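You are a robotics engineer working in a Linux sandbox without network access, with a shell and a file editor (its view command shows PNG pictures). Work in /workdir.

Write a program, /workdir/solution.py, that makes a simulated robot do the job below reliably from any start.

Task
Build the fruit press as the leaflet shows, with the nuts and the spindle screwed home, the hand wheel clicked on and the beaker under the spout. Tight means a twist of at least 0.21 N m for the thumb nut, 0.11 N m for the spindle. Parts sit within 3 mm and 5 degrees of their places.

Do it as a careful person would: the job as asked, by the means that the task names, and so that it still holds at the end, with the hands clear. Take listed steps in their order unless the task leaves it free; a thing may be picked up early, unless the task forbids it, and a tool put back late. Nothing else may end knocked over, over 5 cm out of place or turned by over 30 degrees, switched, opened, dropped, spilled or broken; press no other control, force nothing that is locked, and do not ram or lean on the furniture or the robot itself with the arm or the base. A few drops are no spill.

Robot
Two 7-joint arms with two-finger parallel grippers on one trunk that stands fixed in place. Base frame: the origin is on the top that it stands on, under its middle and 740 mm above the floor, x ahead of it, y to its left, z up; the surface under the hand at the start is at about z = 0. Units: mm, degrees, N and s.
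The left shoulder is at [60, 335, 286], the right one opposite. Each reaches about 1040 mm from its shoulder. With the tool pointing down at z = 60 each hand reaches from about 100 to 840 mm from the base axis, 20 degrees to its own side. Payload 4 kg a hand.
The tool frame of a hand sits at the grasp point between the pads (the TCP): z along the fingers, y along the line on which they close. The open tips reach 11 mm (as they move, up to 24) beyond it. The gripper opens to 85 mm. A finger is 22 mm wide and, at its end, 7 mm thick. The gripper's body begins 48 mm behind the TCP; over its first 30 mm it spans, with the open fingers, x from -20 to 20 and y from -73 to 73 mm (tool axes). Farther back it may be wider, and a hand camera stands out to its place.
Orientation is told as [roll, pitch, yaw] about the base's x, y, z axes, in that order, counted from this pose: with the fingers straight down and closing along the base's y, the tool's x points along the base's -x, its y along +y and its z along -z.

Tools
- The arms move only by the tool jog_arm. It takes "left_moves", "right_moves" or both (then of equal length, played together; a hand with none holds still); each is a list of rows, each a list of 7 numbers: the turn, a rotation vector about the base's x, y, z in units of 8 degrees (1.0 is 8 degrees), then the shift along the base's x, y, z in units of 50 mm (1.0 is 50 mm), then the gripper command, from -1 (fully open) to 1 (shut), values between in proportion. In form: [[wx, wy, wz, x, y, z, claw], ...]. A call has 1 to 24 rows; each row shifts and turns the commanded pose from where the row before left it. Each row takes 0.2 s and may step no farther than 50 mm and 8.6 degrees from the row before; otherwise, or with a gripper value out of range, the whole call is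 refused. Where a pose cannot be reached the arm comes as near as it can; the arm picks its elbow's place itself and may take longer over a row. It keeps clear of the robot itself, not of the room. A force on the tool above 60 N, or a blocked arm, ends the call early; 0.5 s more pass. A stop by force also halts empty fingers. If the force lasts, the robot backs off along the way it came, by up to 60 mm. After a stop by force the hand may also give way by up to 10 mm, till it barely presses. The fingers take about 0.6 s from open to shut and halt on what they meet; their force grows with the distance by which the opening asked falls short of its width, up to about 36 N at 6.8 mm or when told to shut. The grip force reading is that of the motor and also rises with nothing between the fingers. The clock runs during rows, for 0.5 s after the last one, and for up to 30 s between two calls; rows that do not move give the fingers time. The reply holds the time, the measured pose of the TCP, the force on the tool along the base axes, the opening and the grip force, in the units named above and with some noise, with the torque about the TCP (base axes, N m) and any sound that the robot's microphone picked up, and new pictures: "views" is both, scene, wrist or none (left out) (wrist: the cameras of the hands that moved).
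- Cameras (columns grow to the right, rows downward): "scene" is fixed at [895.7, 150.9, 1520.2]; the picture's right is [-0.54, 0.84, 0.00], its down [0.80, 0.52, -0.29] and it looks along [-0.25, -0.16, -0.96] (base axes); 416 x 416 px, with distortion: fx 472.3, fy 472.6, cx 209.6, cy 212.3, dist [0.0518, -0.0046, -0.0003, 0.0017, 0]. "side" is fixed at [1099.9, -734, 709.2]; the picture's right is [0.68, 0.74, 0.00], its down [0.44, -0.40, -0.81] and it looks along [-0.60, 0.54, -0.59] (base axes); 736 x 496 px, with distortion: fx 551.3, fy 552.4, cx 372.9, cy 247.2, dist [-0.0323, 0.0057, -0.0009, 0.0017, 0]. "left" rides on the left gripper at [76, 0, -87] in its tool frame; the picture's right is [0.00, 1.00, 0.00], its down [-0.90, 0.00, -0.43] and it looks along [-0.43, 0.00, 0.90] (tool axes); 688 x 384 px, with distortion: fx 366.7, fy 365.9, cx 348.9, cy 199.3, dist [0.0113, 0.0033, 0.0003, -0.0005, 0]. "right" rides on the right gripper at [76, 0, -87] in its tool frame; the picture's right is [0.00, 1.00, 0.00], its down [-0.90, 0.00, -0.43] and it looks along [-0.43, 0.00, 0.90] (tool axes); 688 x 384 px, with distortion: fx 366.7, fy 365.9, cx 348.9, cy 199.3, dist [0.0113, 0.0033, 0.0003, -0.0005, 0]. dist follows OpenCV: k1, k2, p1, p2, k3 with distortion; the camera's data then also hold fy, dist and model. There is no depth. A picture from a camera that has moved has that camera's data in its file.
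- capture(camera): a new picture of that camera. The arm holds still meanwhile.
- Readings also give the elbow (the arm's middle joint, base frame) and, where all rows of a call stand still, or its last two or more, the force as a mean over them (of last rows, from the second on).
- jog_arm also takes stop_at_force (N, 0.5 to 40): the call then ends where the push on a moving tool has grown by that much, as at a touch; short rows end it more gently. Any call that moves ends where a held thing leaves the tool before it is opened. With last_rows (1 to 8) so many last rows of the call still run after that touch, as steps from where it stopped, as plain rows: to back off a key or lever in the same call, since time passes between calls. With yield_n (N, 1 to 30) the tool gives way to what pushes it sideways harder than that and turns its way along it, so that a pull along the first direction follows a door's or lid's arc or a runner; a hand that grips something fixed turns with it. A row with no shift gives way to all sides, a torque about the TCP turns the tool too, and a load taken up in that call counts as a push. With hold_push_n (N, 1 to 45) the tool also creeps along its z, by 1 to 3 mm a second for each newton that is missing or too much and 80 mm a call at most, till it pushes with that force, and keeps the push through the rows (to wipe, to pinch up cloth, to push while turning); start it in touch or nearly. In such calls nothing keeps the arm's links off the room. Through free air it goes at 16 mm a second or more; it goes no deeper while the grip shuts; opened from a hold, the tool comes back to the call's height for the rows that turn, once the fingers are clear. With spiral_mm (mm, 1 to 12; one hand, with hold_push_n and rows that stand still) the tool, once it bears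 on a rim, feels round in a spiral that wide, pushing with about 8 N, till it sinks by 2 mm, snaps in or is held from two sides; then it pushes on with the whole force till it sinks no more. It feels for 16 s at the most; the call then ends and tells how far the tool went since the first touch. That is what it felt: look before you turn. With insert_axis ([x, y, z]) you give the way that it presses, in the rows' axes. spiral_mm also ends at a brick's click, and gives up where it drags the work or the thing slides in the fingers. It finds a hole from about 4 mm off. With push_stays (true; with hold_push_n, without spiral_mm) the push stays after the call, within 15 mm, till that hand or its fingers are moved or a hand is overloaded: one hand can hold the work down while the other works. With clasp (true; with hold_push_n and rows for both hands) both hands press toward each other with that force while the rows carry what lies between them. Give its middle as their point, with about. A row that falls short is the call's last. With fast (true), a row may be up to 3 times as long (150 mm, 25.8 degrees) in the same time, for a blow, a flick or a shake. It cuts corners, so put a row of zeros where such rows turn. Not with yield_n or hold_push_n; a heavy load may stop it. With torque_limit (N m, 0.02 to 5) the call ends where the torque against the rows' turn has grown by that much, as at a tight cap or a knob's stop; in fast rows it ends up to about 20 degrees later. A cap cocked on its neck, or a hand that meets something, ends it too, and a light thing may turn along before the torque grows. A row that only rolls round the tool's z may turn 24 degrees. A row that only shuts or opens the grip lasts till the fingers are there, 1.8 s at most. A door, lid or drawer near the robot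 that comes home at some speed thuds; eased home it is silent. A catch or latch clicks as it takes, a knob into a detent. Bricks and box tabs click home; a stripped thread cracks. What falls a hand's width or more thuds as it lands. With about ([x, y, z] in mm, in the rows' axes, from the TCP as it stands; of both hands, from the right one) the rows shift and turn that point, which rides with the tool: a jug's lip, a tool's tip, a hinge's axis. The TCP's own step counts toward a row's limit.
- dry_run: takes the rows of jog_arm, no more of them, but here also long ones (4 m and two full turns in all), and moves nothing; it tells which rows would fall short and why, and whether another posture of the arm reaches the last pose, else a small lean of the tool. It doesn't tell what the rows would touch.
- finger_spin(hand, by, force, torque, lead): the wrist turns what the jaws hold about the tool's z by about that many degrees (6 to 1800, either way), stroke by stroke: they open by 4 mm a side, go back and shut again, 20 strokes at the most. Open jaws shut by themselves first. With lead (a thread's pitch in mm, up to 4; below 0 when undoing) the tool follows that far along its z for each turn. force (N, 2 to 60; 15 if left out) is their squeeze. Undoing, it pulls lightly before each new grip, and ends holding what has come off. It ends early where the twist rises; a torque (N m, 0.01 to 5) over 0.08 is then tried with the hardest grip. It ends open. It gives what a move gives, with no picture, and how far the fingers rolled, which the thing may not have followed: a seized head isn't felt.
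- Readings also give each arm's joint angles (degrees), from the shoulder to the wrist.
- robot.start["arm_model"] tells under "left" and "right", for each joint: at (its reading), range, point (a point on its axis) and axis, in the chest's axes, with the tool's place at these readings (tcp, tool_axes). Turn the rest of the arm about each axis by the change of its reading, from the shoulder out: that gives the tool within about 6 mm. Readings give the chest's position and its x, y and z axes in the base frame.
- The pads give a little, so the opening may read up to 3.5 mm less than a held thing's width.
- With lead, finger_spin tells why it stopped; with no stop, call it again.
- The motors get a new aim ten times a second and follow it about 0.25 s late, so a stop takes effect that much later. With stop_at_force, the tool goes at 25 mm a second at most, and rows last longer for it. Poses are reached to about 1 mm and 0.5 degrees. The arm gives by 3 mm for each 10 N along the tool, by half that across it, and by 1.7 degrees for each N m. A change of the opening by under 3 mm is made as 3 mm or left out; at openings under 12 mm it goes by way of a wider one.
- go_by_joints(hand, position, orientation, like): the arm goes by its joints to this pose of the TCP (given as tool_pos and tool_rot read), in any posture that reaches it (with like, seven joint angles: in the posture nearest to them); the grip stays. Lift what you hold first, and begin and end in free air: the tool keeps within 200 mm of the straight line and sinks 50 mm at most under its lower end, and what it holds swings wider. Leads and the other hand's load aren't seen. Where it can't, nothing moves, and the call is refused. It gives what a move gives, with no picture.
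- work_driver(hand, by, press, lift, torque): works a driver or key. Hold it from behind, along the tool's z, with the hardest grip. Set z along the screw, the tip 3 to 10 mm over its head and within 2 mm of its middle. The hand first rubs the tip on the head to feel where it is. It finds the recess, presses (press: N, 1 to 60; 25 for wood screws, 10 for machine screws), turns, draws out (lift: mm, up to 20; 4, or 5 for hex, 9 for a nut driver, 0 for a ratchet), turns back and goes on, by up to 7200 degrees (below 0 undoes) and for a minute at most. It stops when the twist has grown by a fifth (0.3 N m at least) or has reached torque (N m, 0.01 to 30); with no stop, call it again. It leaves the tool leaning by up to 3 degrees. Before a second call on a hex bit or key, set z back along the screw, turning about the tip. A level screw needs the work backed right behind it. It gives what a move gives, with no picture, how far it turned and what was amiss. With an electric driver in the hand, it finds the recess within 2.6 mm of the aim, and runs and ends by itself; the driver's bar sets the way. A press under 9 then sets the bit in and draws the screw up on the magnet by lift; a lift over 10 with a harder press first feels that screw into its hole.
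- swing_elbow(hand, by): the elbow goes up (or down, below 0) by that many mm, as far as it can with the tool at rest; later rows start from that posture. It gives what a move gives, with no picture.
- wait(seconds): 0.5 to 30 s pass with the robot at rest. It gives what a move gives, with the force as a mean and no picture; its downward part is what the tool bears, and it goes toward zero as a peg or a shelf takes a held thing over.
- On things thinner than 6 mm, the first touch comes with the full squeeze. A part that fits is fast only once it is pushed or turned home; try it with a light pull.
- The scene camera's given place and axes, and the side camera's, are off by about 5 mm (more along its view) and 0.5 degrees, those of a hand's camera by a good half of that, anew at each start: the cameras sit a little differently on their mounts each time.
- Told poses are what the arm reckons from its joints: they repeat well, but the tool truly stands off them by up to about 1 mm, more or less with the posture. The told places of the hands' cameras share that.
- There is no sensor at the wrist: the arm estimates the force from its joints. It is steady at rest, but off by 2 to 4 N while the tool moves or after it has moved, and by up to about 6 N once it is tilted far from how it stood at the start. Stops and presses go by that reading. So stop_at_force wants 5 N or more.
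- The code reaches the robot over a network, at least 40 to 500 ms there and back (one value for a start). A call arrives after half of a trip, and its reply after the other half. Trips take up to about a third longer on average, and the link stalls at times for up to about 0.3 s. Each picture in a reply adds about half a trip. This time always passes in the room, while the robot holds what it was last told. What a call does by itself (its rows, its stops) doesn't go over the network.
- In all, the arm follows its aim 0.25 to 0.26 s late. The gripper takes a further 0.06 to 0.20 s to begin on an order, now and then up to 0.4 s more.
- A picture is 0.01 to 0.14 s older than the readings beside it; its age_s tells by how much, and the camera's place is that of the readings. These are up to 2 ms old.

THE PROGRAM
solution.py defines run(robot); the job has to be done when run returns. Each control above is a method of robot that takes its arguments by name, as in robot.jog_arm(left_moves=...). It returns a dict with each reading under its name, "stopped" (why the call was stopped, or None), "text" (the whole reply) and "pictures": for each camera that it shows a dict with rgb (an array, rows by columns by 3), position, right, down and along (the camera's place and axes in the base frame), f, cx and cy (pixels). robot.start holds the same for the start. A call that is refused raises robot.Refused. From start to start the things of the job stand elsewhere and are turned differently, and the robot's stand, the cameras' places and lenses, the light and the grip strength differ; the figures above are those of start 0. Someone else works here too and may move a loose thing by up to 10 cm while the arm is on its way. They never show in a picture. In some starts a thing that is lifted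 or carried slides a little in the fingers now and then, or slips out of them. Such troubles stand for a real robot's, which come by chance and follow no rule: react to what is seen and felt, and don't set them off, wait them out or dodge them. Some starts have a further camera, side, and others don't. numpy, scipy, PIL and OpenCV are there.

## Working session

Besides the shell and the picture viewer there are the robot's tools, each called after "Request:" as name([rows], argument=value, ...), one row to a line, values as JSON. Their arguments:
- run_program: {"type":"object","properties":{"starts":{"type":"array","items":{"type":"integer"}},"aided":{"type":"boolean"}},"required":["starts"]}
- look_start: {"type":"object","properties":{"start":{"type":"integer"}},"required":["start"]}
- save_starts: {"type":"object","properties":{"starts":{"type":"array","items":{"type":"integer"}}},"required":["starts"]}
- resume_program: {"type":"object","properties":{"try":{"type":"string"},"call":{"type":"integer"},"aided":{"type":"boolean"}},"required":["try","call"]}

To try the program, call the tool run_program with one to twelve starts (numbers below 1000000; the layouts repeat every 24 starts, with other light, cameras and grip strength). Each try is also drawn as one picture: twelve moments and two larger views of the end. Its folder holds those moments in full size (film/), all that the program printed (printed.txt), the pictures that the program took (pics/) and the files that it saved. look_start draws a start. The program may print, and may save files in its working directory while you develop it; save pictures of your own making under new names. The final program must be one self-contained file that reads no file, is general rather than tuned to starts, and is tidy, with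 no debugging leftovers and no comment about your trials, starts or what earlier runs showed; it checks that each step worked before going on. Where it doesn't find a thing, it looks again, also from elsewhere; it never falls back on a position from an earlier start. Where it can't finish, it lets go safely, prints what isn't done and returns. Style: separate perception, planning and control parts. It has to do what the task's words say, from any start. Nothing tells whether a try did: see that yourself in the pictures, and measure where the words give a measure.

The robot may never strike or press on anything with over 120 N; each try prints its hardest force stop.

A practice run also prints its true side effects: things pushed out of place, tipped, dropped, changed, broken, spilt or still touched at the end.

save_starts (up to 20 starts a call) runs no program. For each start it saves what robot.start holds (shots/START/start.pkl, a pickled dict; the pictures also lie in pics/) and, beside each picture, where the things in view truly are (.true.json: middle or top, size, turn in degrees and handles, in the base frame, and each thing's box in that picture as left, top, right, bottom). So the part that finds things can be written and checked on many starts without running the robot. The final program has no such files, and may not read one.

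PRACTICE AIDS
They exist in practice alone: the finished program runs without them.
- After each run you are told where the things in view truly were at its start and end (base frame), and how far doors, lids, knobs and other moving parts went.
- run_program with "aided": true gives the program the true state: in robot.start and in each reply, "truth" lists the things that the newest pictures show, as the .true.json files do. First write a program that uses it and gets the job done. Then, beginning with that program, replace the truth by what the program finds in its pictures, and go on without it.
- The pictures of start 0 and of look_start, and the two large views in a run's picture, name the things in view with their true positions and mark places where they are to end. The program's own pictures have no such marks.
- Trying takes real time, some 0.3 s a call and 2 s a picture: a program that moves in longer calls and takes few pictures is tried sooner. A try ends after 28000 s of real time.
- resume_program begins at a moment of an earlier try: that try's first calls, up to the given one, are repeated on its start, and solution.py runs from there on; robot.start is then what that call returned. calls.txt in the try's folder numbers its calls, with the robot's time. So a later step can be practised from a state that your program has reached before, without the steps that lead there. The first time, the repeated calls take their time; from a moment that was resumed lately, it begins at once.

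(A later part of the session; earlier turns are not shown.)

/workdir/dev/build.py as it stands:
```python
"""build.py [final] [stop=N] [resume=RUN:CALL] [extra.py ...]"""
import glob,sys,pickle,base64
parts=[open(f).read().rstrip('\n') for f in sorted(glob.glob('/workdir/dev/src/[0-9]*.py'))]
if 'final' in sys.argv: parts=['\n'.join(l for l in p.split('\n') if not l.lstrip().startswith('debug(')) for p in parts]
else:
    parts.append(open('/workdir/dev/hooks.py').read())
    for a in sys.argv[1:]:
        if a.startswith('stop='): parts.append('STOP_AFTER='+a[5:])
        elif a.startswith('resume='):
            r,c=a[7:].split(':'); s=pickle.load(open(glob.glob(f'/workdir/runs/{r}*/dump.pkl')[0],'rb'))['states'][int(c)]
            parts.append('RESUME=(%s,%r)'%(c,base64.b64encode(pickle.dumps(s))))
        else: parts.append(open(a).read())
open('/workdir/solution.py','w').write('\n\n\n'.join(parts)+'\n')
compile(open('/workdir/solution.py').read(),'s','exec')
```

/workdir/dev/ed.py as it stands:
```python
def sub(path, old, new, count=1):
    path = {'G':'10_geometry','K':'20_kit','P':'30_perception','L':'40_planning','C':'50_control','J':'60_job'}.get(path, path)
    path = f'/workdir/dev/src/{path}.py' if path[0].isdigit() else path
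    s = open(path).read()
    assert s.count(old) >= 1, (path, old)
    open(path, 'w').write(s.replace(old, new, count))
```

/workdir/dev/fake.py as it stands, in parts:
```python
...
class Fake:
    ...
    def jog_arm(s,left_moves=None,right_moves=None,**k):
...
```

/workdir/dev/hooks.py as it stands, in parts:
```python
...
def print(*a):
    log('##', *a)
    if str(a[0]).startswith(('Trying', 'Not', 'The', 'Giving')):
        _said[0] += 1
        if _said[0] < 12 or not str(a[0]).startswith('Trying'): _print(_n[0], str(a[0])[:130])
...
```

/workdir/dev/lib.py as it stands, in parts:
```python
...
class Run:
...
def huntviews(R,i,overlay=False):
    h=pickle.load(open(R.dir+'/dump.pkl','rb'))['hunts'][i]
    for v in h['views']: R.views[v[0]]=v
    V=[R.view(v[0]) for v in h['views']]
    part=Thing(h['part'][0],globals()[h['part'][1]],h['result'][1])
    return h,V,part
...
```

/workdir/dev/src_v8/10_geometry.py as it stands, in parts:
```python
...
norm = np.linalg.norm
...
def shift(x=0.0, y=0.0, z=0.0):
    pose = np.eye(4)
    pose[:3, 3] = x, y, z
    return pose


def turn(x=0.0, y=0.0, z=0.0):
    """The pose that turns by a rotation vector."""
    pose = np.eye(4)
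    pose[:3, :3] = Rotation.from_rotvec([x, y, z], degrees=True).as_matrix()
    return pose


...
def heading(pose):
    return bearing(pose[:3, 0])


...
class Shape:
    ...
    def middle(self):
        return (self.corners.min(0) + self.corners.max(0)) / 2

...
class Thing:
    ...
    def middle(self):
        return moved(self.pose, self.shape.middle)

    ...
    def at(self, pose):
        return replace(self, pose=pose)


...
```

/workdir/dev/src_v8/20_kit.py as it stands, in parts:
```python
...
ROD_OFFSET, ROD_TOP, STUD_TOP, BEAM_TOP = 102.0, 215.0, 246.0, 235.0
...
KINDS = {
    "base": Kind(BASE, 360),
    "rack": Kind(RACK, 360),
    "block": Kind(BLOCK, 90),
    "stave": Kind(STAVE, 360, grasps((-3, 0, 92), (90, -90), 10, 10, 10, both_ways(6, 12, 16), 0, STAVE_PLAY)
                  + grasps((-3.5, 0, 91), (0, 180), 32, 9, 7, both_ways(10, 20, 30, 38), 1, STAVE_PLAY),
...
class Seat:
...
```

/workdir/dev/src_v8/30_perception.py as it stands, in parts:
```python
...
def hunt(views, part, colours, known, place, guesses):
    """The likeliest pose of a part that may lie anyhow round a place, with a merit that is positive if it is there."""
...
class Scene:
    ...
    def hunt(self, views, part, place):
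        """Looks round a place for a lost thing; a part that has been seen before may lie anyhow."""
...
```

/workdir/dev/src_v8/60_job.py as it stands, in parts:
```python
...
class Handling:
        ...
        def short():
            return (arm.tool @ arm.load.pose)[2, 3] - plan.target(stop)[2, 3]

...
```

```bash
cd /workdir/dev; cat src/40_planning* | sed -n '/^class Transfer/,$p'
```

```text
class Transfer:
    cost: float
    limb: Limb
    part: Thing
    grasp: Grasp
    host: Thing
    seat: Seat              # turned to suit the grasp
    pick: np.ndarray = None     # the part's pose where it is taken, turned likewise

    def target(self, height=0.0, aside=0.0):
        """The part's pose at its seat, or above and beside it."""
        return shift(z=height) @ frame_of(self.host) @ shift(aside) @ self.seat.pose


def way_in(host, seat):
    """The shift from a seat to where a part sets out on the last stretch to it."""
    return frame_of(host)[:3, :3] @ [seat.aside, 0, 4 if seat.aside else seat.hover]


def way_out(part, obstacles):
    """The shift by which a part is best lifted free."""
    if part.host:
        return part.lift * UP
    slants = [part.pose[:3, 2], -part.pose[:3, 2]]
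    slants += [unit(rise * UP + turn(z=angle)[:3, 0]) for rise in (1, 0.2) for angle in range(0, 360, 45)]
    ways = [part.lift * UP] + [1.4 * part.lift * way for way in slants if way[2] > 0.15]
    return max(ways, key=lambda way: min(-1.5, *(obstacles.gap(part.shape, shift(*way * share) @ part.pose)
                                                 for share in (0.2, 0.45, 0.7, 1))))


def best_turn(limb, poses, grasp, obstacles, way):
    """Of some poses of a part, the best for a hand that holds it there and along a way: its cost and the pose."""
    strains = [max(limb.strain(pose @ grasp.tool), limb.strain(shift(*way) @ pose @ grasp.tool)) for pose in poses]
    best = np.inf, None
    for index in np.argsort(strains):
        if strains[index] >= best[0]:
            break
        tool, back = poses[index] @ grasp.tool, poses[index][:3, :3] @ grasp.back
        room = min(obstacles.room_along(limb, tool, grasp.width + grasp.spare, each)
                   for each in [way] + [60 * back] * bool(angle_between(way, back) > 5))
        cost = strains[index] + 3 * ramp(room, 7, 1)
        if room > 1 and cost < best[0]:
            best = cost, poses[index]
    return best


@lru_cache(maxsize=1024)
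def can_be_raised(limb, obstacles, x, y, top_bearing):
    """Whether an arm can get at a lying part from its top end, as it must to stand it up."""
    slant = shift(x, y, 28) @ turn(z=top_bearing) @ shift(30) @ turn(y=45)
    tools = [slant @ turn(z=angle) @ FINGERS_DOWN for angle in (0, 180)]
    return any(limb.strain(tool) < 3 and obstacles.room(limb, tool, 50) > 3 for tool in tools)


def plan_placing(limb, part, grasp, host, seat, obstacles, rest=np.eye(4)):
    """How an arm puts a part, held in some way, into a seat or lays it there; None if it cannot."""
    frame = frame_of(host)
    poses = [frame @ seat.pose @ turn(z=angle) @ rest
             for angle in np.arange(0, 360, seat.period or KINDS[part.name].period or 15)]
    if not host:
        poses = [pose for pose in poses if obstacles.gap(part.shape, pose) > 15 and (
            abs(pose[2, 2]) > 0.6 or can_be_raised(limb, obstacles, *seat.pose[:2, 3], round(bearing(pose[:3, 2]))))]
    cost, place = best_turn(limb, poses, grasp, obstacles, way_in(host, seat))
    if place is None:
        return None
    return Transfer(cost, limb, part, grasp, host, replace(seat, pose=inverse(frame) @ place))


def plan_transfer(limb, part, host, seat, obstacles):
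    """The best way for an arm to take a part to a seat, or None."""
    kind = KINDS[part.name]
    poses = [part.pose @ turn(z=angle) for angle in np.arange(0, 360, kind.period or 15)]
    lift, best = way_out(part, obstacles), None
    for grasp in sorted(kind.grasps, key=lambda grasp: grasp.cost):
        if best and grasp.cost >= best.cost:
            break
        cost, pick = best_turn(limb, poses, grasp, obstacles, lift)
        plan = None if pick is None else plan_placing(limb, part, grasp, host, seat, obstacles)
        if plan and (not best or plan.cost + cost + grasp.cost < best.cost):
            best = replace(plan, cost=plan.cost + cost + grasp.cost, pick=pick)
    return best


def awkwardness(tool):
    return (angle_between(tool[:3, 2], DOWN) / 45) ** 2


def depth_in_hand(part, grasp):
    """How far a part reaches in between the fingers, from their tips."""
    x, y, z = moved(inverse(grasp.tool), part.shape.skin).T
    return tip_reach(grasp.width) - z[(np.abs(x) < 14) & (np.abs(y) < grasp.width / 2 + 12)].min()


def pinches(part):
    """The grasps of a part that lies anyhow: by any handle, at any lean, and as deep as the table allows."""
    up = part.pose[2, :3]
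    for handle in KINDS[part.name].handles:
        length = norm(np.subtract(handle.end, handle.start))
        spine, tip = np.linspace(handle.start, handle.end, int(length) + 1), tip_reach(handle.width)
        lines = ([turn(z=bearing(up) + angle)[:3, 1] for angle in range(0, 360, 30)] if handle.across is None
                 else [np.multiply(handle.across, side) for side in (-1, 1)])
        count = min(int(length / 16) + 1, 5)
        for line, lean, index in product(lines, range(-60, 61, 10), range(count)):
            if abs(line @ up) > 0.6:
                continue
            down = unit((line @ up) * line - up)
            frame = shift(*spine[int((index + 0.5) / count * length)])
            frame[:3, :3] = np.c_[np.cross(line, down), line, down]
            deepest = frame @ turn(y=lean) @ shift(z=8 - tip)
            least = (2 - height_of(part.pose @ deepest, handle.width + 10)) / -(down @ up)
            for rise in {max(least, each) for each in (0, 4, 8)}:
                tool = shift(*-rise * down) @ deepest
                x, _, z = moved(inverse(tool), spine).T
                held = spine[(np.abs(x) < 10.5) & (z < tip - 0.5) & (z > tip - 30)]
                if len(held) >= 6:
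                    point = held.mean(0)
                    cost = 8 / len(held) + norm(point - part.shape.middle) / 45 + 3 * abs(line @ up) + 4 / handle.width
                    yield Grasp(tool, point, handle.width, 10, cost + awkwardness(part.pose @ tool),
                                (2, 0.6, 2, 1.5, 3, 2.5), -tool[:3, 2])


def as_it_lies(part):
    """The pose in which a part touches the table over the origin, leaning as it does now."""
    return turn(z=-bearing(part.pose[:3, 2])) @ shift(*-part.middle[:2], -part.skin[:, 2].min()) @ part.pose


def rests(part, grasp):
    """The poses in which a held part can be set on the table, each with the one that it comes to rest in."""
    kind = KINDS[part.name]
    spins = [0] if kind.period >= 180 else np.array([90, 270]) - bearing(grasp.tool[:3, 1])
    usual = [[kind.shape.lying(tilt) @ turn(z=spin) for tilt in tilts]
             for tilts in [*zip(kind.tilts, kind.tilts), *kind.topples] for spin in (spins if tilts[0] else [0])]
    usual = [poses for poses in usual if height_of(poses[0] @ grasp.tool, grasp.width + grasp.spare) > 1.5]
    return usual or [[as_it_lies(part)] * 2]


def depth_within(points, probes):
    """How far some probes lie inside the convex outline of some points in a plane."""
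    sides = ConvexHull(points).equations
    return -(probes @ sides[:, :2].T + sides[:, 2]).max(1)


def free_spots(ground, obstacles, limbs, part):
    """A few seats on open parts of the table, within the easy reach of some arms and near a part."""
    axes = [np.arange(low, high, 20) for low, high in zip(np.min(ground, axis=0), np.max(ground, axis=0))]
    grid = np.stack(np.meshgrid(*axes), -1).reshape(-1, 2)
    inside, room = depth_within(ground, grid), cKDTree(obstacles.points[:, :2]).query(grid)[0]
    stretch = np.max([np.abs(norm(grid - limb.shoulder[:2], axis=1) - 480) for limb in limbs], axis=0)
    merit = (np.minimum(room, 90) + 0.3 * np.minimum(inside, 100) - 0.05 * norm(grid - part.middle[:2], axis=1)
             - 0.1 * stretch)
    spots = []
    for index in np.argsort(-merit):
        if inside[index] > 15 and room[index] > 35 and all(norm(grid[index] - spot) > 80 for spot in spots):
            spots.append(grid[index])
    return [Seat(part.name, shift(*spot), 5, 35, 15) for spot in spots[:5]]


def search_places(ground, start):
    """Places from which all of the table that is in use can be searched, the nearest to a point first."""
    grid = start[:2] + 240 * np.array(list(product(range(-5, 6), repeat=2)))
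    grid = grid[depth_within(ground, grid) > -130]
    return grid[np.argsort(norm(grid - start[:2], axis=1))]


def plan_shunts(limb, part, places, obstacles):
    """Ways to pinch a part and set it down at some places, the more upright first: each transfer and its outcome."""
    in_holders, on_table = ([place for place in places if bool(place[0]) == held] for held in (True, False))
    options = []
    for grasp in pinches(part):
        strain = limb.strain(part.pose @ grasp.tool)
        endings = [(np.eye(4), np.eye(4), in_holders)]
        endings += [(rest, settled, on_table) for rest, settled in rests(part, grasp)]
        for rest, settled, seats in endings:
            after, leaning = part.at(settled), awkwardness(rest @ grasp.tool)
            if seats and strain < np.inf and leaning < 2.1:
                rank = 0 if not after.fallen else 1 if after.tilt < part.tilt - 30 else 2
                options.append((rank, grasp.cost + strain + leaning, grasp, rest, settled, seats))
    options.sort(key=lambda option: option[:2])
    lift, itself = way_out(part, obstacles), Obstacles([part])

    @lru_cache(maxsize=None)
    def pick_cost(grasp):
        tool, opening = part.pose @ grasp.tool, grasp.width + grasp.spare
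        clear = (depth_in_hand(part, grasp) < 42 and itself.gap(hand_shape(round(grasp.width + 3)), tool) > 0
                 and min(itself.gap(hand_shape(round(opening)), tool @ shift(z=-back)) for back in (0, 10, 25)) > 1.5)
        return best_turn(limb, [part.pose], grasp, obstacles, lift)[0] if clear else np.inf

    for rank in range(3):
        usable = islice((option[1:] for option in options if option[0] == rank and pick_cost(option[2]) < np.inf), 30)
        usable = sorted(usable, key=lambda option: option[0] + pick_cost(option[1]))
        for cost, grasp, rest, settled, seats in usable[:12]:
            plans = [plan_placing(limb, part, grasp, host, seat, obstacles, rest) for host, seat in seats]
            for plan in sorted(filter(None, plans), key=lambda plan: plan.cost):
                pose = plan.target() @ inverse(rest) @ settled
                after = replace(part, pose=pose, host=plan.host, lift=plan.seat.hover)
                yield replace(plan, cost=plan.cost + cost + after.tilt / 10, pick=part.pose), after


@dataclass
class Drag:
    cost: float
    limb: Limb
    part: Thing
    tool: np.ndarray        # its pose with the shut tips on top of the part
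    way: np.ndarray


def plan_drag(limb, part, ground, obstacles):
    """How an arm pulls a part that it cannot pinch into the open, under its finger tips; None if it cannot."""
    skin, middle = part.skin, part.middle
    top = skin[np.argmin(norm(skin[:, :2] - middle[:2], axis=1) - 0.5 * skin[:, 2])]
    ways = np.array([70 * turn(z=angle)[:3, 0] for angle in range(0, 360, 20)])
    depths = depth_within(ground, middle[:2] + ways[:, :2])
    ways = ways[depths > min(depths.mean(), 20) - 10]
    gaps = np.array([[obstacles.gap(part.shape, shift(*way * share) @ part.pose) for share in (0, 0.1, 0.3, 0.6, 1)]
                     for way in ways])
    best = gaps.sum(1).argmax()
    if gaps[best].min() < gaps[best, 0] - 1.5 or gaps[best, -1] < gaps[best, 0] + 5:
        return None
    drags = []
    for lean, side, yaw in product((0, 15, 30), range(0, 360, 45), range(0, 360, 30)):
        tool = turn(z=side) @ turn(y=lean) @ turn(z=yaw) @ FINGERS_DOWN
        corners = moved(tool, hand_shape(0).corners)
        tool = shift(*top - corners[corners[:, 2] < corners[:, 2].min() + 1.5].mean(0)) @ tool
        strain = max(limb.strain(shift(*way) @ tool) for way in (0 * UP, 40 * UP, ways[best]))
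        if strain < np.inf and (lean or not side):
            drags.append(Drag(strain + lean / 15, limb, part, tool, ways[best]))
    return next((drag for drag in sorted(drags, key=lambda drag: drag.cost)
                 if min(obstacles.room_along(limb, drag.tool, 0, way) for way in (40 * UP, drag.way)) > 3), None)


class Strategy:
    """Decides which part is moved next, by which arm and to where."""

    def __init__(self, scene, limbs):
        self.scene = scene
        self.limbs = sorted(limbs, key=lambda limb: norm(limb.shoulder - scene.base.middle))
        self.builder = self.limbs[0]
        self.ground = np.vstack([*scene.ground, np.zeros(2)])       # the robot stands on the table too

    def best(self, plans):
        return min(filter(None, plans), key=lambda plan: plan.cost + 2 * (plan.limb is not self.builder), default=None)

    def places(self, limb, part):
        """Where a part can wait, each as a host (None for the table) and a seat."""
        scene = self.scene
        seats = [(host, seat) for host, seat in scene.holder_seats(part)
                 if not host.lost and obstacles_in(scene, part, host).gap(part.shape, host.pose @ seat.pose) > 12]
        spots = free_spots(self.ground, obstacles_in(scene, part), [limb, self.builder], part)
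        return seats + [(None, spot) for spot in spots]

    def building(self, part, *absent):
        """The transfer of a part to its place in the press."""
        seat = next(seat for seat in self.scene.open_steps() if seat.name == part.name)
        obstacles = obstacles_in(self.scene, part, *absent)
        limbs = [self.builder] if part.name == "stave" else self.limbs
        return self.best(plan_transfer(limb, part, self.scene.base, seat, obstacles) for limb in limbs)

    def shunting(self, part, away_from=None):
        """A transfer that takes a part out of the way, stands it up or brings it within reach."""
        obstacles, verdicts, plans = obstacles_in(self.scene, part), {}, []
        urgent = part.fallen or away_from is not None or self.scene.touches_press(part)
        clear = 100 + part.shape.size[:2].max() / 2
        places = {limb: [(host, seat) for host, seat in self.places(limb, part)
                         if away_from is None or norm((frame_of(host) @ seat.pose)[:2, 3] - away_from[:2]) > clear]
                  for limb in self.limbs}

        def leads_on(after):
            if not after.fallen:
                return bool(self.building(after, part))
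            return any(then.tilt < after.tilt - 30 for limb in self.limbs
                       for _, then in islice(plan_shunts(limb, after, places[limb], obstacles), 1))

        def promising(after):
            place = after.pose.round(1).tobytes()
            verdicts[place] = verdicts[place] if place in verdicts else leads_on(after)
            return verdicts[place]

        for limb in self.limbs:
            shunts = plan_shunts(limb, part, places[limb], obstacles)
            shunts = list(islice(shunts, 10)) if urgent else takewhile(lambda shunt: not shunt[1].fallen, shunts)
            plans.append(next((plan for plan, after in shunts if promising(after)), None))
            if urgent and shunts:
                plans.append(replace(shunts[0][0], cost=shunts[0][0].cost + 4))
        return self.best(plans)

    def unblocking(self, part):
        """A transfer that takes away a neighbour that is in a part's way; a stave may leave its slot for that."""
        step = self.scene.open_steps()[0]
        gaps = {thing: thing.distance(part.skin).min() for thing in self.scene.parts(part)
                if not thing.built or thing.name == step.name == "stave"}
        near = [thing for thing in sorted(gaps, key=gaps.get)[:4] if gaps[thing] < 70]

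        def frees(things):
            obstacles = obstacles_in(self.scene, part, *things)
            return any(next(plan_shunts(limb, part, self.places(limb, part), obstacles), None) for limb in self.limbs)

        if not (near and frees(near)):
            return None
        near.sort(key=lambda thing: not frees([thing]))
        return next(filter(None, (self.shunting(thing, part.middle) for thing in near)), None)

    def dragging(self, part):
        obstacles = obstacles_in(self.scene, part)
        return None if part.host else self.best(plan_drag(limb, part, self.ground, obstacles) for limb in self.limbs)

    def next_transfer(self):
        """What lies astray on the press goes first; then the part for the next step, as directly as it can."""
        step = self.scene.open_steps()[0]
        loose = sorted((part for part in self.scene.parts() if not part.built),
                       key=lambda part: (not part.fallen, -norm(part.middle - self.builder.shoulder)))
        wanted = [part for part in loose if part.name == step.name]
        upright = [part for part in wanted if not part.fallen]
        choices = [(way, part) for part in filter(self.scene.touches_press, loose)
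                   for way in [self.building] * (part in upright) + [self.shunting, self.unblocking, self.dragging]]
        choices += [(self.building, part) for part in upright]
        choices += product((self.shunting, self.building, self.unblocking, self.dragging), wanted)
        return next(filter(None, (way(part) for way, part in dict.fromkeys(choices))), None)

    def putting_down(self, plan, load):
        """The transfer that gets rid of a held part after another one has failed."""
        limb, part, places, rest = plan.limb, plan.part, self.places(plan.limb, plan.part), np.eye(4)
        if plan.host is not self.scene.base:
            places, rest = [place for place in places if not place[0]], as_it_lies(part.at(plan.pick))
        grasp, obstacles = replace(plan.grasp, tool=inverse(load.pose)), obstacles_in(self.scene, part)
        plans = (plan_placing(limb, part, grasp, host, seat, obstacles, rest) for host, seat in places)
        return next((replace(placing, pick=plan.pick) for placing in plans if placing), None)
```

```bash
cd /workdir/dev; cat src/50_control* | sed -n '/^class Arm/,$p'; sed -n 305,315p /workdir/runs/025_start168/calls.txt | cut -c1-200; grep -n "DROP\|hunt \|Trying\|PLAN\|touched\|pushed\|groped\|seated\|ASKEW" /workdir/runs/025_start162/log.txt | grep -A25 "PLAN beam" | cut -c1-140 | head -40
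```

```text
class Arm:
    MAX_ROWS = 24
    GIVE = 0.6      # mm by which the tool stays behind its aim for each N that it pushes with
    EASY_POSTURE = [0, 15, 0, 90, 0, 75, 0]

    def __init__(self, link, side):
        self.link, self.side = link, side
        self.sign = 1 if side == "left" else -1
        self.limb = Limb(np.add(link.readings["chest position"], [*SHOULDERS[side], 0]))
        self.camera = Camera()
        self.asked = 85.0
        self.load = None        # the held part, posed in the tool's frame
        self.knocks = 0         # how often it has been stopped on its way since the grip was last changed
        self.aim = self.yaw = None
        self.take_bearings()
        self.parking = pose_of(np.r_[self.limb.shoulder[:2] + [330, 250 * self.sign], 380, 0, 0, 0])

    def reading(self, name):
        return np.array(self.link.readings[f"{self.side}_{name}"], float)

    @property
    def tool(self):
        pose = shift(*self.reading("tool_pos"))
        pose[:3, :3] = Rotation.from_euler("xyz", self.reading("tool_rot"), degrees=True).as_matrix()
        return pose @ turn(y=180)

    @property
    def stance(self):
        return self.stance_of(self.aim)

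    @property
    def opening(self):
        return float(self.reading("grip_width"))

    def stance_of(self, tool):
        """The stance of a pose near the present one."""
        return self.limb.stance(tool, self.yaw)

    def take_bearings(self):
        """Reads off where the tool is and how far the wrist is wound up."""
        self.aim = self.tool
        self.yaw = bearing(self.aim[:3, 3] - self.limb.shoulder) - self.sign * self.reading("joint angles")[6]

    def note_push(self):
        """Works out where the tool is aimed while it presses down."""
        self.aim = shift(z=-self.GIVE * max(self.reading("contact_force")[2], 0)) @ self.tool

    def jog(self, steps, **options):
        """Sends shifts and turns as rows. Returns why the arm was stopped, or None."""
        rows = [[*(rotation / 8 * min(1, 8.55 / max(norm(rotation), 1e-9))),
                 *(offset / 50 * min(1, 49.8 / max(norm(offset), 1e-9))), 1 - 2 * self.asked / 85]
                for offset, rotation in steps]
        return self.link.call("jog_arm", **{f"{self.side}_moves": np.round(rows, 5).tolist()}, **options)["stopped"]

    def hold(self, rows=1, **options):
        return self.jog([(np.zeros(3), np.zeros(3))] * rows, **options)

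    def follow(self, poses, **options):
        """Goes through poses, one to a row. Returns why the arm was stopped, or None.

        Part of what the arm misses a pose by is chance, so the next move makes up for only part of it.
        """
        for first in range(0, len(poses), self.MAX_ROWS):
            chain = [self.aim] + poses[first:first + self.MAX_ROWS]
            stopped = self.jog([step_between(a, b) for a, b in zip(chain, chain[1:])], **options)
            allowed = [12 + self.GIVE * norm(self.reading("contact_force")), 5]
            misses = (norm([step_between(self.tool, pose) for pose in chain], axis=2) / allowed).max(1)
            done = not stopped and misses[-1] < 1
            for pose in chain if done else chain[:misses.argmin() + 1]:
                self.yaw = self.stance_of(pose)[5]
            self.aim = chain[-1] if done else self.tool
            if stopped:
                return stopped
            if not done:
                self.limb.shunned += [poses[0], poses[-1]]
                raise OutOfReach(f"the {self.side} arm does not get to where it is sent")
        miss = norm(self.aim[:3, 3] - self.tool[:3, 3])
        self.aim = blend(self.aim, self.tool, 0.55 + 0.45 * ramp(miss, 1.2, 4))
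        return None

    def sail(self, stances, pace=45.0):
        """Goes through free air, straight from each stance to the next."""
        legs = list(zip([self.stance] + stances, stances))
        poses = []
        for start, goal in [leg for leg in legs if row_count(*leg, 2, 1) > 1] or legs[-1:]:
            poses += poses[-1:] + eased(start, goal, pace)
        stopped = self.follow(poses)
        if stopped:
            self.knocks += 1
            raise Trouble(f"the {self.side} arm was stopped: {stopped}")

    def move(self, tool, pace=45.0):
        self.sail([self.stance_of(tool)], pace)

    def rise(self, height, pace=45.0):
        self.move(shift(z=height) @ self.aim, pace)

    def settle(self, tool, tolerance=0.7):
        """Makes up for what the last move missed a pose by."""
        for allowed in (tolerance, 1.5 * tolerance, 2.5 * tolerance):
            if norm(self.tool[:2, 3] - tool[:2, 3]) > allowed:
                self.move(tool)
        if norm(self.tool[:3, 3] - tool[:3, 3]) > 5:
            raise OutOfReach(f"the {self.side} arm does not get to where it is sent")

    def feel(self, tool, force, pace):
        """Goes slowly toward a pose until it is there or pushes with a force. Returns whether it does push."""
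        stopped = self.follow(eased(self.stance, self.stance_of(tool), pace), stop_at_force=force)
        if stopped and "force" not in stopped:
            raise Trouble(f"the {self.side} arm was stopped: {stopped}")
        return bool(stopped)

    def grope(self, reach, force):
        """Feels round for a hole under the held part."""
        self.hold(2, hold_push_n=force, spiral_mm=reach, insert_axis=list(DOWN))
        self.note_push()

    def drag(self, way, force):
        """Slides what lies under the finger tips."""
        self.follow(eased(self.stance, self.stance_of(shift(*way) @ self.aim), 5), hold_push_n=force)
        self.aim = self.tool

    def spin(self, angle, pitch, torque=None):
        """Turns what is between the jaws. Returns how far the fingers rolled, and whether the twist rose."""
        options = {"torque": torque} if torque else {"force": 40}
        reply = self.link.call("finger_spin", hand=self.side, by=angle, lead=pitch * np.sign(angle), **options)
        self.take_bearings()
        self.asked = self.opening
        return abs(reply.get("fingers rolled", 0.0)), bool(reply["stopped"])

    @property
    def wound_up(self):
        joints = np.abs(self.reading("joint angles"))
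        return joints[[0, 2, 4]].max() > 130 or joints[6] > 170

    @property
    def elbow_swing(self):
        """How far the elbow is from its highest place."""
        return self.reading("elbow") - self.limb.elbow_and_wrist(self.tool)[0]

    def unwind(self):
        """Goes aside by the joints, into an easy posture."""
        self.follow(eased(self.stance, self.limb.raised(self.stance, self.parking[2, 3] + 20), 45))
        orientation = Rotation.from_matrix((self.parking @ turn(y=180))[:3, :3]).as_euler("xyz", degrees=True)
        self.link.call("go_by_joints", hand=self.side, position=self.parking[:3, 3].tolist(),
                       orientation=orientation.tolist(), like=self.EASY_POSTURE)
        self.take_bearings()

    def raise_elbow(self):
        if self.elbow_swing[2] < -80:
            with suppress(Trouble):
                self.link.call("swing_elbow", hand=self.side, by=-float(self.elbow_swing[2]))

    def travel(self, tool, obstacles):
        """Goes to a pose by a route that keeps clear of the obstacles."""
        if self.wound_up and not self.load:
            self.unwind()
        self.raise_elbow()
        route = plan_route(self.limb, self.stance, self.limb.stance(tool), obstacles,
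                           max(self.opening, self.asked), self.load)
        if route is None:
            self.limb.shunned.append(tool)
            raise OutOfReach(f"the {self.side} arm has no free route")
        self.sail(route, 25 if self.load else 45)

    def park(self, obstacles):
        """Takes the hand and the elbow out of the other arm's way."""
        self.travel(self.parking, obstacles)
        if norm(self.elbow_swing) > 50:
            self.unwind()

    def grip(self, opening):
        self.asked, self.knocks = float(np.clip(opening, 0, 85)), 0
        self.hold()

    def look(self):
        self.hold(views="wrist")
        hand = Thing("hand", hand_shape(round(self.opening)), self.tool)
        return self.camera.view(self.link.readings["pictures"][self.side], hand)
305 850.2 s jog_arm
306 854.9 s jog_arm
307 856.5 s jog_arm
308 857.8 s jog_arm
309 859.2 s jog_arm
310 860.4 s jog_arm
311 861.1 s jog_arm
312 863.4 s jog_arm
313 864.9 s jog_arm
314 866.8 s jog_arm
315 868.0 s jog_arm
550:## PLAN beam left 1.55 32 0.53 base
566:ASKEW [-0.3  0.   0.   0.   0.   0.8]
570:## touched 20.3
572:## pushed 20.2
578:## Trying again, as the beam is wedged.
591:## hunt beam 485 [494. 264. 245.] 174
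599:## PLAN beam left 0.6 32 0.0 base
614:## Trying again, as the beam did not come along with the fingers.
627:## hunt beam 486 [493. 264. 245.] 6
635:## PLAN beam left 0.87 32 0.0 base
649:## Trying again, as the beam did not come along with the fingers.
663:## hunt beam 420 [492. 262. 225.] 0
671:## PLAN nut left 0.0 29.5 0.0 base
690:## touched 0.1
702:## seated nut True [ 0.2 -0.2  0.1] [-0.3 -0.3  0. ]
704:## PLAN nut left 0.0 29.5 0.0 base
717:DROP nut [622.8 505.   49. ]
718:## Trying again, as the left arm was stopped: a drop was injected.
737:## hunt nut 69 [680. 521.  12.] 179
742:## PLAN nut left 13.14 29.5 2.67 None
775:## hunt nut 69 [520. 482.  14.] 90
779:## PLAN nut left 5.8 29.5 1.87 None
802:## seated nut True [-0.1 -0.6 -0. ] [ 0.4  0.3 -0. ]
804:## PLAN nut left 0.0 29.5 0.0 base
823:## touched 0.4
836:## seated nut True [ 0.4  0.2 -0.3] [-0.3 -0.1  0. ]
838:## PLAN spindle left 0.33 28 0.0 base
859:## touched 2.7
861:## pushed 2.6
873:## seated spindle True [-0.7 -0.6 -0.2] [0.  0.3 0. ]
875:## PLAN wheel left 0.03 57.5 0.0 base
894:## touched 8.5
896:## pushed -1.8
904:## seated wheel True [-0.1 -0.9 -0.1] [-0.1 -0.6 -0.3]
906:## PLAN beaker left 1.57 45 1.13 base
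```

```bash
cd /workdir; cat > solution.py <<'E'
import numpy as np
def run(robot):
    def show(t, r):
        print(t, np.round(r['right_tool_pos'],1), np.round(r['right_tool_rot'],1), np.round(r['right_contact_force'],1), r['right_grip_width'], r['stopped'])
        return r
    show('start', dict(robot.start, stopped=None))
    r = show('push30', robot.jog_arm(right_moves=[[0,0,0,0,0,-0.06,1]]*16, stop_at_force=30))
    if r['right_tool_pos'][2] > 247:
        r = show('hold', robot.jog_arm(right_moves=[[0,0,0,0,0,0,1]]*8, hold_push_n=35, yield_n=2))
    if r['right_tool_pos'][2] > 247:
        for a in ([0.15,0,0],[0,0.15,0],[0,0,0.1]):
            a=np.array(a)
            rows=[[*(a*s),0,0,0,1] for s in (1,-1,-1,1,1,-1,-1,1)]
            r = show('wig%s'%a, robot.jog_arm(right_moves=rows, hold_push_n=30))
    show('open', robot.jog_arm(right_moves=[[0,0,0,0,0,0,-0.1]]*3))
    show('up', robot.jog_arm(right_moves=[[0,0,0,0,0,0.3,-0.1]]*4))
E
```

```text
(no output)
```

Request:
resume_program(try="025_start168", call=309)

```text
start 168: the program ran to its end; ended at 873 s after 7 calls; force stops 0; side effects: none; picture: runs/026_start168/film.png
truly, at the start (base frame, mm): fruit press base middle [402.0, -80.0, 123.0], turned 133.0 degrees; stave middle [778.0, -250.0, 57.0], turned -40.0 degrees; stave middle [739.0, -216.0, 57.0], turned -40.0 degrees; stave middle [699.0, -183.0, 57.0], turned -40.0 degrees; stave middle [660.0, -149.0, 57.0], turned -40.0 degrees; stave middle [742.0, -293.0, 57.0], turned -40.0 degrees; stave middle [703.0, -259.0, 57.0], turned -40.0 degrees; stave middle [663.0, -225.0, 57.0], turned -40.0 degrees; stave middle [623.0, -192.0, 57.0], turned -40.0 degrees; black hoop middle [226.0, 31.0, 8.0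], turned 137.0 degrees; brass hoop middle [510.0, -269.0, 8.0], turned 140.0 degrees; plunger middle [577.0, -403.0, 51.0], turned 159.0 degrees; cross beam middle [270.0, 264.0, 10.0], turned 137.0 degrees; juice beaker middle [462.0, 70.0, 24.0], turned 139.0 degrees; thumb nut middle [384.0, 133.0, 12.0], turned 119.0 degrees; thumb nut middle [305.0, 128.0, 12.0], turned 123.0 degrees
truly, at the end (base frame, mm): fruit press base middle [402.0, -80.0, 123.0], turned 133.0 degrees; stave middle [416.0, -138.0, 127.0], turned -136.0 degrees; stave middle [346.0, -63.0, 127.0], turned 44.0 degrees; stave middle [344.0, -135.0, 127.0], turned 133.0 degrees; stave middle [432.0, -102.0, 127.0], turned -91.0 degrees; stave middle [419.0, -65.0, 127.0], turned -47.0 degrees; stave middle [383.0, -49.0, 127.0], turned -2.0 degrees; stave middle [330.0, -99.0, 127.0], turned 88.0 degrees; stave middle [379.0, -151.0, 127.0], turned 179.0 degrees; black hoop middle [382.0, -100.0, 118.0], turned 133.0 degrees; brass hoop middle [382.0, -100.0, 162.0], turned 133.0 degrees; plunger middle [382.0, -100.0, 141.0], turned -142.0 degrees; cross beam middle [383.0, -99.0, 244.0], turned -47.0 degrees; juice beaker middle [462.0, 70.0, 24.0], turned 139.0 degrees; thumb nut middle [384.0, 133.0, 12.0], turned 119.0 degrees; thumb nut middle [305.0, 128.0, 12.0], turned 123.0 degrees
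start [381.5 -98.7 263.8] [1.000e-01 1.200e+00 1.328e+02] [-2.4  1.2 -2.2] 32.0 None
push30 [381.9 -98.2 261. ] [ -0.3   1.3 132.6] [-1.5  0.4 -6. ] 32.0 stopped in row 7 (right hand): the force on the tool changed by as much as was asked; the commanded pose now lies on the row's line, as far along as the tool got
hold [382.  -98.3 254.7] [-1.000e-01  1.400e+00  1.326e+02] [-2.5  1.6 25.8] 32.0 None
wig[0.15 0.   0.  ] [382.1 -98.2 251.1] [  0.2   1.5 132.6] [-1.8  0.4 25. ] 32.0 None
wig[0.   0.15 0.  ] [382.1 -98.4 243.3] [-1.000e-01  1.800e+00  1.327e+02] [-1.1 -0.1 21.8] 31.7 None
wig[0.  0.  0.1] [382.5 -98.5 239.7] [1.000e-01 1.400e+00 1.326e+02] [-1.1  1.2 22.7] 31.7 None
open [382.3 -98.6 239.7] [  0.3   1.4 132.7] [-1.5 -0.3  1.5] 47.4 None
up [ 379.6 -101.4  285.7] [  0.7   1.4 132.7] [-1.8  0.8 -0.8] 47.4 None
```

```bash
cd /workdir; cat > solution.py <<'E'
import numpy as np
def run(robot):
    def show(t, r):
        print(t, np.round(r['right_tool_pos'],1), np.round(r['right_tool_rot'],1).tolist(), np.round(r['right_contact_force'],1), r['right_grip_width'], r['stopped'], r['text'][-300:] if t=='grope' else '')
        return r
    r = show('grope', robot.jog_arm(right_moves=[[0,0,0,0,0,0,1]]*2, hold_push_n=12, spiral_mm=3, insert_axis=[0,0,-1]))
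    if r['right_tool_pos'][2] > 247:
        r = show('grope', robot.jog_arm(right_moves=[[0,0,0,0,0,0,1]]*2, hold_push_n=12, spiral_mm=6, insert_axis=[0,0,-1]))
    if r['right_tool_pos'][2] > 247:
        for d in ([-1,-1],[1,1],[1,-1],[-1,1]):
            d=np.array(d)*0.707*0.02
            r = show('side%s'%d, robot.jog_arm(right_moves=[[0,0,0,*d,0,1]]*3, hold_push_n=8))
            r = show('back', robot.jog_arm(right_moves=[[0,0,0,*-d,0,1]]*3, hold_push_n=8))
            if r['right_tool_pos'][2] < 247: break
    show('open', robot.jog_arm(right_moves=[[0,0,0,0,0,0,-0.1]]*3))
    show('up', robot.jog_arm(right_moves=[[0,0,0,0,0,0.3,-0.1]]*4))
E
```

```text
(no output)
```

Request:
resume_program(try="025_start168", call=309)

```text
start 168: the program ran to its end; ended at 870 s after 3 calls; force stops 0; side effects: none; picture: runs/027_start168/film.png
truly, at the start (base frame, mm): fruit press base middle [402.0, -80.0, 123.0], turned 133.0 degrees; stave middle [778.0, -250.0, 57.0], turned -40.0 degrees; stave middle [739.0, -216.0, 57.0], turned -40.0 degrees; stave middle [699.0, -183.0, 57.0], turned -40.0 degrees; stave middle [660.0, -149.0, 57.0], turned -40.0 degrees; stave middle [742.0, -293.0, 57.0], turned -40.0 degrees; stave middle [703.0, -259.0, 57.0], turned -40.0 degrees; stave middle [663.0, -225.0, 57.0], turned -40.0 degrees; stave middle [623.0, -192.0, 57.0], turned -40.0 degrees; black hoop middle [226.0, 31.0, 8.0], turned 137.0 degrees; brass hoop middle [510.0, -269.0, 8.0], turned 140.0 degrees; plunger middle [577.0, -403.0, 51.0], turned 159.0 degrees; cross beam middle [270.0, 264.0, 10.0], turned 137.0 degrees; juice beaker middle [462.0, 70.0, 24.0], turned 139.0 degrees; thumb nut middle [384.0, 133.0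, 12.0], turned 119.0 degrees; thumb nut middle [305.0, 128.0, 12.0], turned 123.0 degrees
truly, at the end (base frame, mm): fruit press base middle [402.0, -80.0, 123.0], turned 133.0 degrees; stave middle [416.0, -138.0, 127.0], turned -136.0 degrees; stave middle [346.0, -63.0, 127.0], turned 44.0 degrees; stave middle [344.0, -135.0, 127.0], turned 133.0 degrees; stave middle [432.0, -102.0, 127.0], turned -91.0 degrees; stave middle [419.0, -65.0, 127.0], turned -47.0 degrees; stave middle [383.0, -49.0, 127.0], turned -2.0 degrees; stave middle [330.0, -99.0, 127.0], turned 88.0 degrees; stave middle [379.0, -151.0, 127.0], turned 179.0 degrees; black hoop middle [382.0, -100.0, 118.0], turned 133.0 degrees; brass hoop middle [382.0, -100.0, 162.0], turned 133.0 degrees; plunger middle [382.0, -100.0, 141.0], turned -142.0 degrees; cross beam middle [381.0, -100.0, 225.0], turned -46.0 degrees; juice beaker middle [462.0, 70.0, 24.0], turned 139.0 degrees; thumb nut middle [384.0, 133.0, 12.0], turned 119.0 degrees; thumb nut middle [305.0, 128.0, 12.0], turned 123.0 degrees
grope [ 380.  -100.2  243.8] [-0.7, 0.0, 133.6] [-1.4 -0.1 -1.8] 32.0 stopped in row 2 (right hand): it sank and bears again, or is held from two sides; the commanded pose is now the measured one 00.0, -320.0]
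the right tool went since the first touch: [-1.9, -1.8, -20.1]
chest position: [0.1, 0.0, 285.8]
chest axes: [[1.0, 0.0, 0.0], [0.0, 1.0, 0.0], [0.0, 0.0, 1.0]]
stopped in row 2 (right hand): it sank and bears again, or is held from two sides; the commanded pose is now the measured one
open [ 380.1 -100.2  243.8] [-0.7, 0.0, 133.6] [-1.7 -0.5  0.7] 46.7 None 
up [ 380.2 -100.1  304.1] [-0.8, 0.0, 133.6] [-1.2 -0.7 -1.1] 46.7 None
```

```bash
cd /workdir/dev; cat > e15.py <<'E'
from ed import sub
sub('J', '''            if short() > allowed and attempt and seat.entry:
''', '''            if short() > allowed and seat.entry and (attempt or seat.snags):
''')
sub('K', '''    clicks: bool = False
''', '''    clicks: bool = False
    snags: bool = False     # whether a part that is a little off catches on a shoulder halfway down
''')
sub('K', '''Seat("beam", shift(z=ROD_TOP), 31, 65),''', '''Seat("beam", shift(z=ROD_TOP), 31, 65, snags=True),''')
sub('P', '''    upright = [shift(*middle[:2, 3]) @ turn(z=heading(pose))] * (0 in KINDS[part.name].tilts)
    upright += [guess for guess in guesses if not part.at(guess).fallen]
''', '''    upright = [shift(*middle[:2, 3]) @ turn(z=heading(pose))]
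    upright += [guess for guess in guesses if not part.at(guess).fallen]
''')
sub('P', '''    for tilt in KINDS[part.name].tilts:
        poses += volume''', '''    for tilt in dict.fromkeys([*KINDS[part.name].tilts, 0]):
        poses += volume''')
sub('P', '''        guesses = [part.pose] + [host.pose @ seat.pose for host, seat in seats]
''', '''        guesses = [part.pose, shift(*part.middle[:2]) @ turn(z=heading(part.pose))]
        guesses += [host.pose @ seat.pose for host, seat in seats]
''')
E
python3 e15.py; cat > t87.py <<'E'
from lib import *
import lib
for name,ids in ((sys.argv[1],map(int,sys.argv[2:])),):
  R=Run(name)
  for i in ids:
    h,V,part=huntviews(R,i); K=[Thing(n,globals()[sh],p) for n,sh,p in h['known']]
    p0=Thing(h['part'][0],globals()[h['part'][1]],h['part'][2]); t=time.time()
    g=[shift(*p0.middle[:2]) @ turn(z=heading(p0.pose))]; g=[x for x in g if norm(x[:2,3]-h['place'][:2])<120]
    m,P=lib.hunt(V,p0,h['colours'].astype(np.float32),K,h['place'],list(h['guesses'])+g)
    m0,P0=h['result']
    print(name,i,p0.name,'old',round(m0),p0.at(P0).middle.round(),round(p0.at(P0).tilt),'new',round(m),p0.at(P).middle.round(),round(p0.at(P).tilt),round(time.time()-t),flush=True)
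E
export OMP_NUM_THREADS=1; for r in /workdir/runs/024_* /workdir/runs/025_*; do echo $(basename $r) $(grep "## hunt" $r/log.txt | awk '{print NR-1 ":" $3}' | head -8| tr '\n' ' '); done; python3 t87.py 025_start158 4
```

```text
024_start145 0:beaker 1:beaker
024_start146
024_start147 0:nut
024_start148 0:black 1:black
024_start149 0:brass 1:wheel 2:wheel
024_start150 0:brass 1:beam
024_start151
024_start152 0:nut 1:nut
024_start153 0:beaker 1:beaker
024_start154
024_start155 0:nut 1:nut
024_start156
025_start157 0:black 1:beam 2:nut 3:spindle 4:wheel 5:wheel 6:beaker
025_start158 0:black 1:brass 2:plunger 3:beam 4:spindle 5:spindle 6:spindle 7:spindle
025_start159 0:brass 1:nut 2:nut 3:beaker
025_start160 0:black 1:nut 2:nut 3:wheel 4:nut 5:nut 6:spindle
025_start161 0:brass 1:brass 2:plunger 3:plunger 4:nut 5:beaker 6:beaker
025_start162 0:black 1:plunger 2:beam 3:beam 4:beam 5:nut 6:nut 7:beaker
025_start163 0:black 1:nut 2:nut 3:nut 4:wheel 5:beaker
025_start164 0:brass 1:plunger 2:nut 3:beaker 4:beaker 5:beaker
025_start165 0:brass 1:plunger 2:beam 3:nut 4:spindle 5:spindle
025_start166 0:black 1:plunger 2:beam 3:nut 4:wheel
025_start167 0:brass 1:beam 2:nut 3:nut 4:beaker
025_start168 0:black 1:beam 2:beam 3:beam 4:beam 5:beam 6:beam 7:beam
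025_start158 4 spindle old -8 [434. 177. 128.] 95 new 74 [497. 483.  42.] 0 16
```

```bash
cd /workdir/dev; export OMP_NUM_THREADS=1; for r in /workdir/runs/01[6-9]_* /workdir/runs/02[0-3]_*; do s=$(grep "## hunt" $r/log.txt 2>/dev/null | awk '$3=="stave"{print NR-1}' | head -3| tr '\n' ' '); [ -n "$s" ] && echo $(basename $r) $s; done | tee /tmp/st.txt | tail -14
(python3 t87.py 025_start157 3 4; python3 t87.py 025_start160 6;  python3 t87.py 025_start165 4 5; python3 t87.py 025_start164 1 2; python3 t87.py 024_start150 0 1) > /tmp/a.txt 2>&1 &
(tail -4 /tmp/st.txt | while read l; do python3 t87.py $l; done) > /tmp/b.txt 2>&1; wait; cat /tmp/a.txt /tmp/b.txt
```

```text
020_start100 0
023_start141 1 2 3
023_start144 0
025_start157 3 spindle old 46 [498. 631.  46.] 0 new 46 [498. 631.  46.] 0 15
025_start157 4 wheel old 70 [637. 523.  15.] 178 new 70 [637. 523.  15.] 178 20
025_start160 6 spindle old 51 [551. 625.  46.] 0 new 51 [551. 625.  46.] 0 15
025_start165 4 spindle old -12 [563. 255.  52.] 118 new 57 [470. 482.  42.] 0 16
025_start165 5 spindle old 54 [470. 482.  41.] 1 new 62 [470. 482.  42.] 0 18
025_start164 1 plunger old 142 [566.   4.  51.] 0 new 146 [566.   4.  51.] 0 22
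025_start164 2 nut old 47 [635. 350.  12.] 0 new 46 [635. 350.  12.] 0 20
024_start150 0 brass hoop old 418 [439.  39.   8.] 0 new 419 [439.  39.   8.] 0 17
024_start150 1 beam old 448 [706. 606.  10.] 0 new 448 [706. 606.  10.] 0 20
020_start100 0 stave old 59 [588. 271. 126.] 0 new 77 [588. 271. 127.] 0 24
023_start141 1 stave old -33 [533. 300. 126.] 3 new -21 [536. 294. 127.] 0 16
023_start141 2 stave old -19 [245. 101.  35.] 124 new -8 [534. 293. 127.] 0 19
023_start141 3 stave old -22 [251. -29.  25.] 109 new -10 [534. 293. 127.] 0 23
023_start144 0 stave old 73 [ 532. -157.    7.] 93 new 73 [ 532. -157.    7.] 93 23
```

```bash
cd /workdir/dev; export OMP_NUM_THREADS=1; cp -r src src_v9; python3 build.py final; cp ../solution.py final_c.py; grep -n "debug\|log(" ../solution.py; awk 'length>120' ../solution.py | wc -l; wc -l ../solution.py; python3 -c "import ast;ast.parse(open('/workdir/solution.py').read())"; python3 -m pyflakes ../solution.py 2>&1 | head; diff final_b.py final_c.py; timeout 200 python3 fake.py 0 2>&1 | tail -4; cmp ../solution.py final_c.py
```

```text
599:        tints = np.log(colours[(colours.max(1) < 245) & (colours.sum(1) > 150)] + 6)
626:                     -np.log(red + green + blue), ramp(rosy, -0.09, 0.07)], -1)
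914:              ramp(np.log(red + green + blue), 3.5, 6.7))
951:            self.odds[here] = np.log(palette[tints[here]] / palette_of(self.colours[here])[tints[here]])
0
2560 ../solution.py
python3.13: No module named pyflakes
507a508
>     snags: bool = False     # whether a part that is a little off catches on a shoulder halfway down
518c519
<     Seat("beam", shift(z=ROD_TOP), 31, 65),
---
>     Seat("beam", shift(z=ROD_TOP), 31, 65, snags=True),
1091c1092
<     for tilt in KINDS[part.name].tilts:
---
>     for tilt in dict.fromkeys([*KINDS[part.name].tilts, 0]):
1100c1101
<     upright = [shift(*middle[:2, 3]) @ turn(z=heading(pose))] * (0 in KINDS[part.name].tilts)
---
>     upright = [shift(*middle[:2, 3]) @ turn(z=heading(pose))]
1277c1278,1279
<         guesses = [part.pose] + [host.pose @ seat.pose for host, seat in seats]
---
>         guesses = [part.pose, shift(*part.middle[:2]) @ turn(z=heading(part.pose))]
>         guesses += [host.pose @ seat.pose for host, seat in seats]
2342c2344
<             if short() > allowed and attempt and seat.entry:
---
>             if short() > allowed and seat.entry and (attempt or seat.snags):
0 cal5:base stRe10 stRe0 stR0 stR0 stR0 stR0 stR6 stR6 cal5:base blL6 brR6 plR0 beR0 nuR0 nuR0 spL0 whR0 beR17 | calls 245 t 623 [718. 107. 130.] cpu 50
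```

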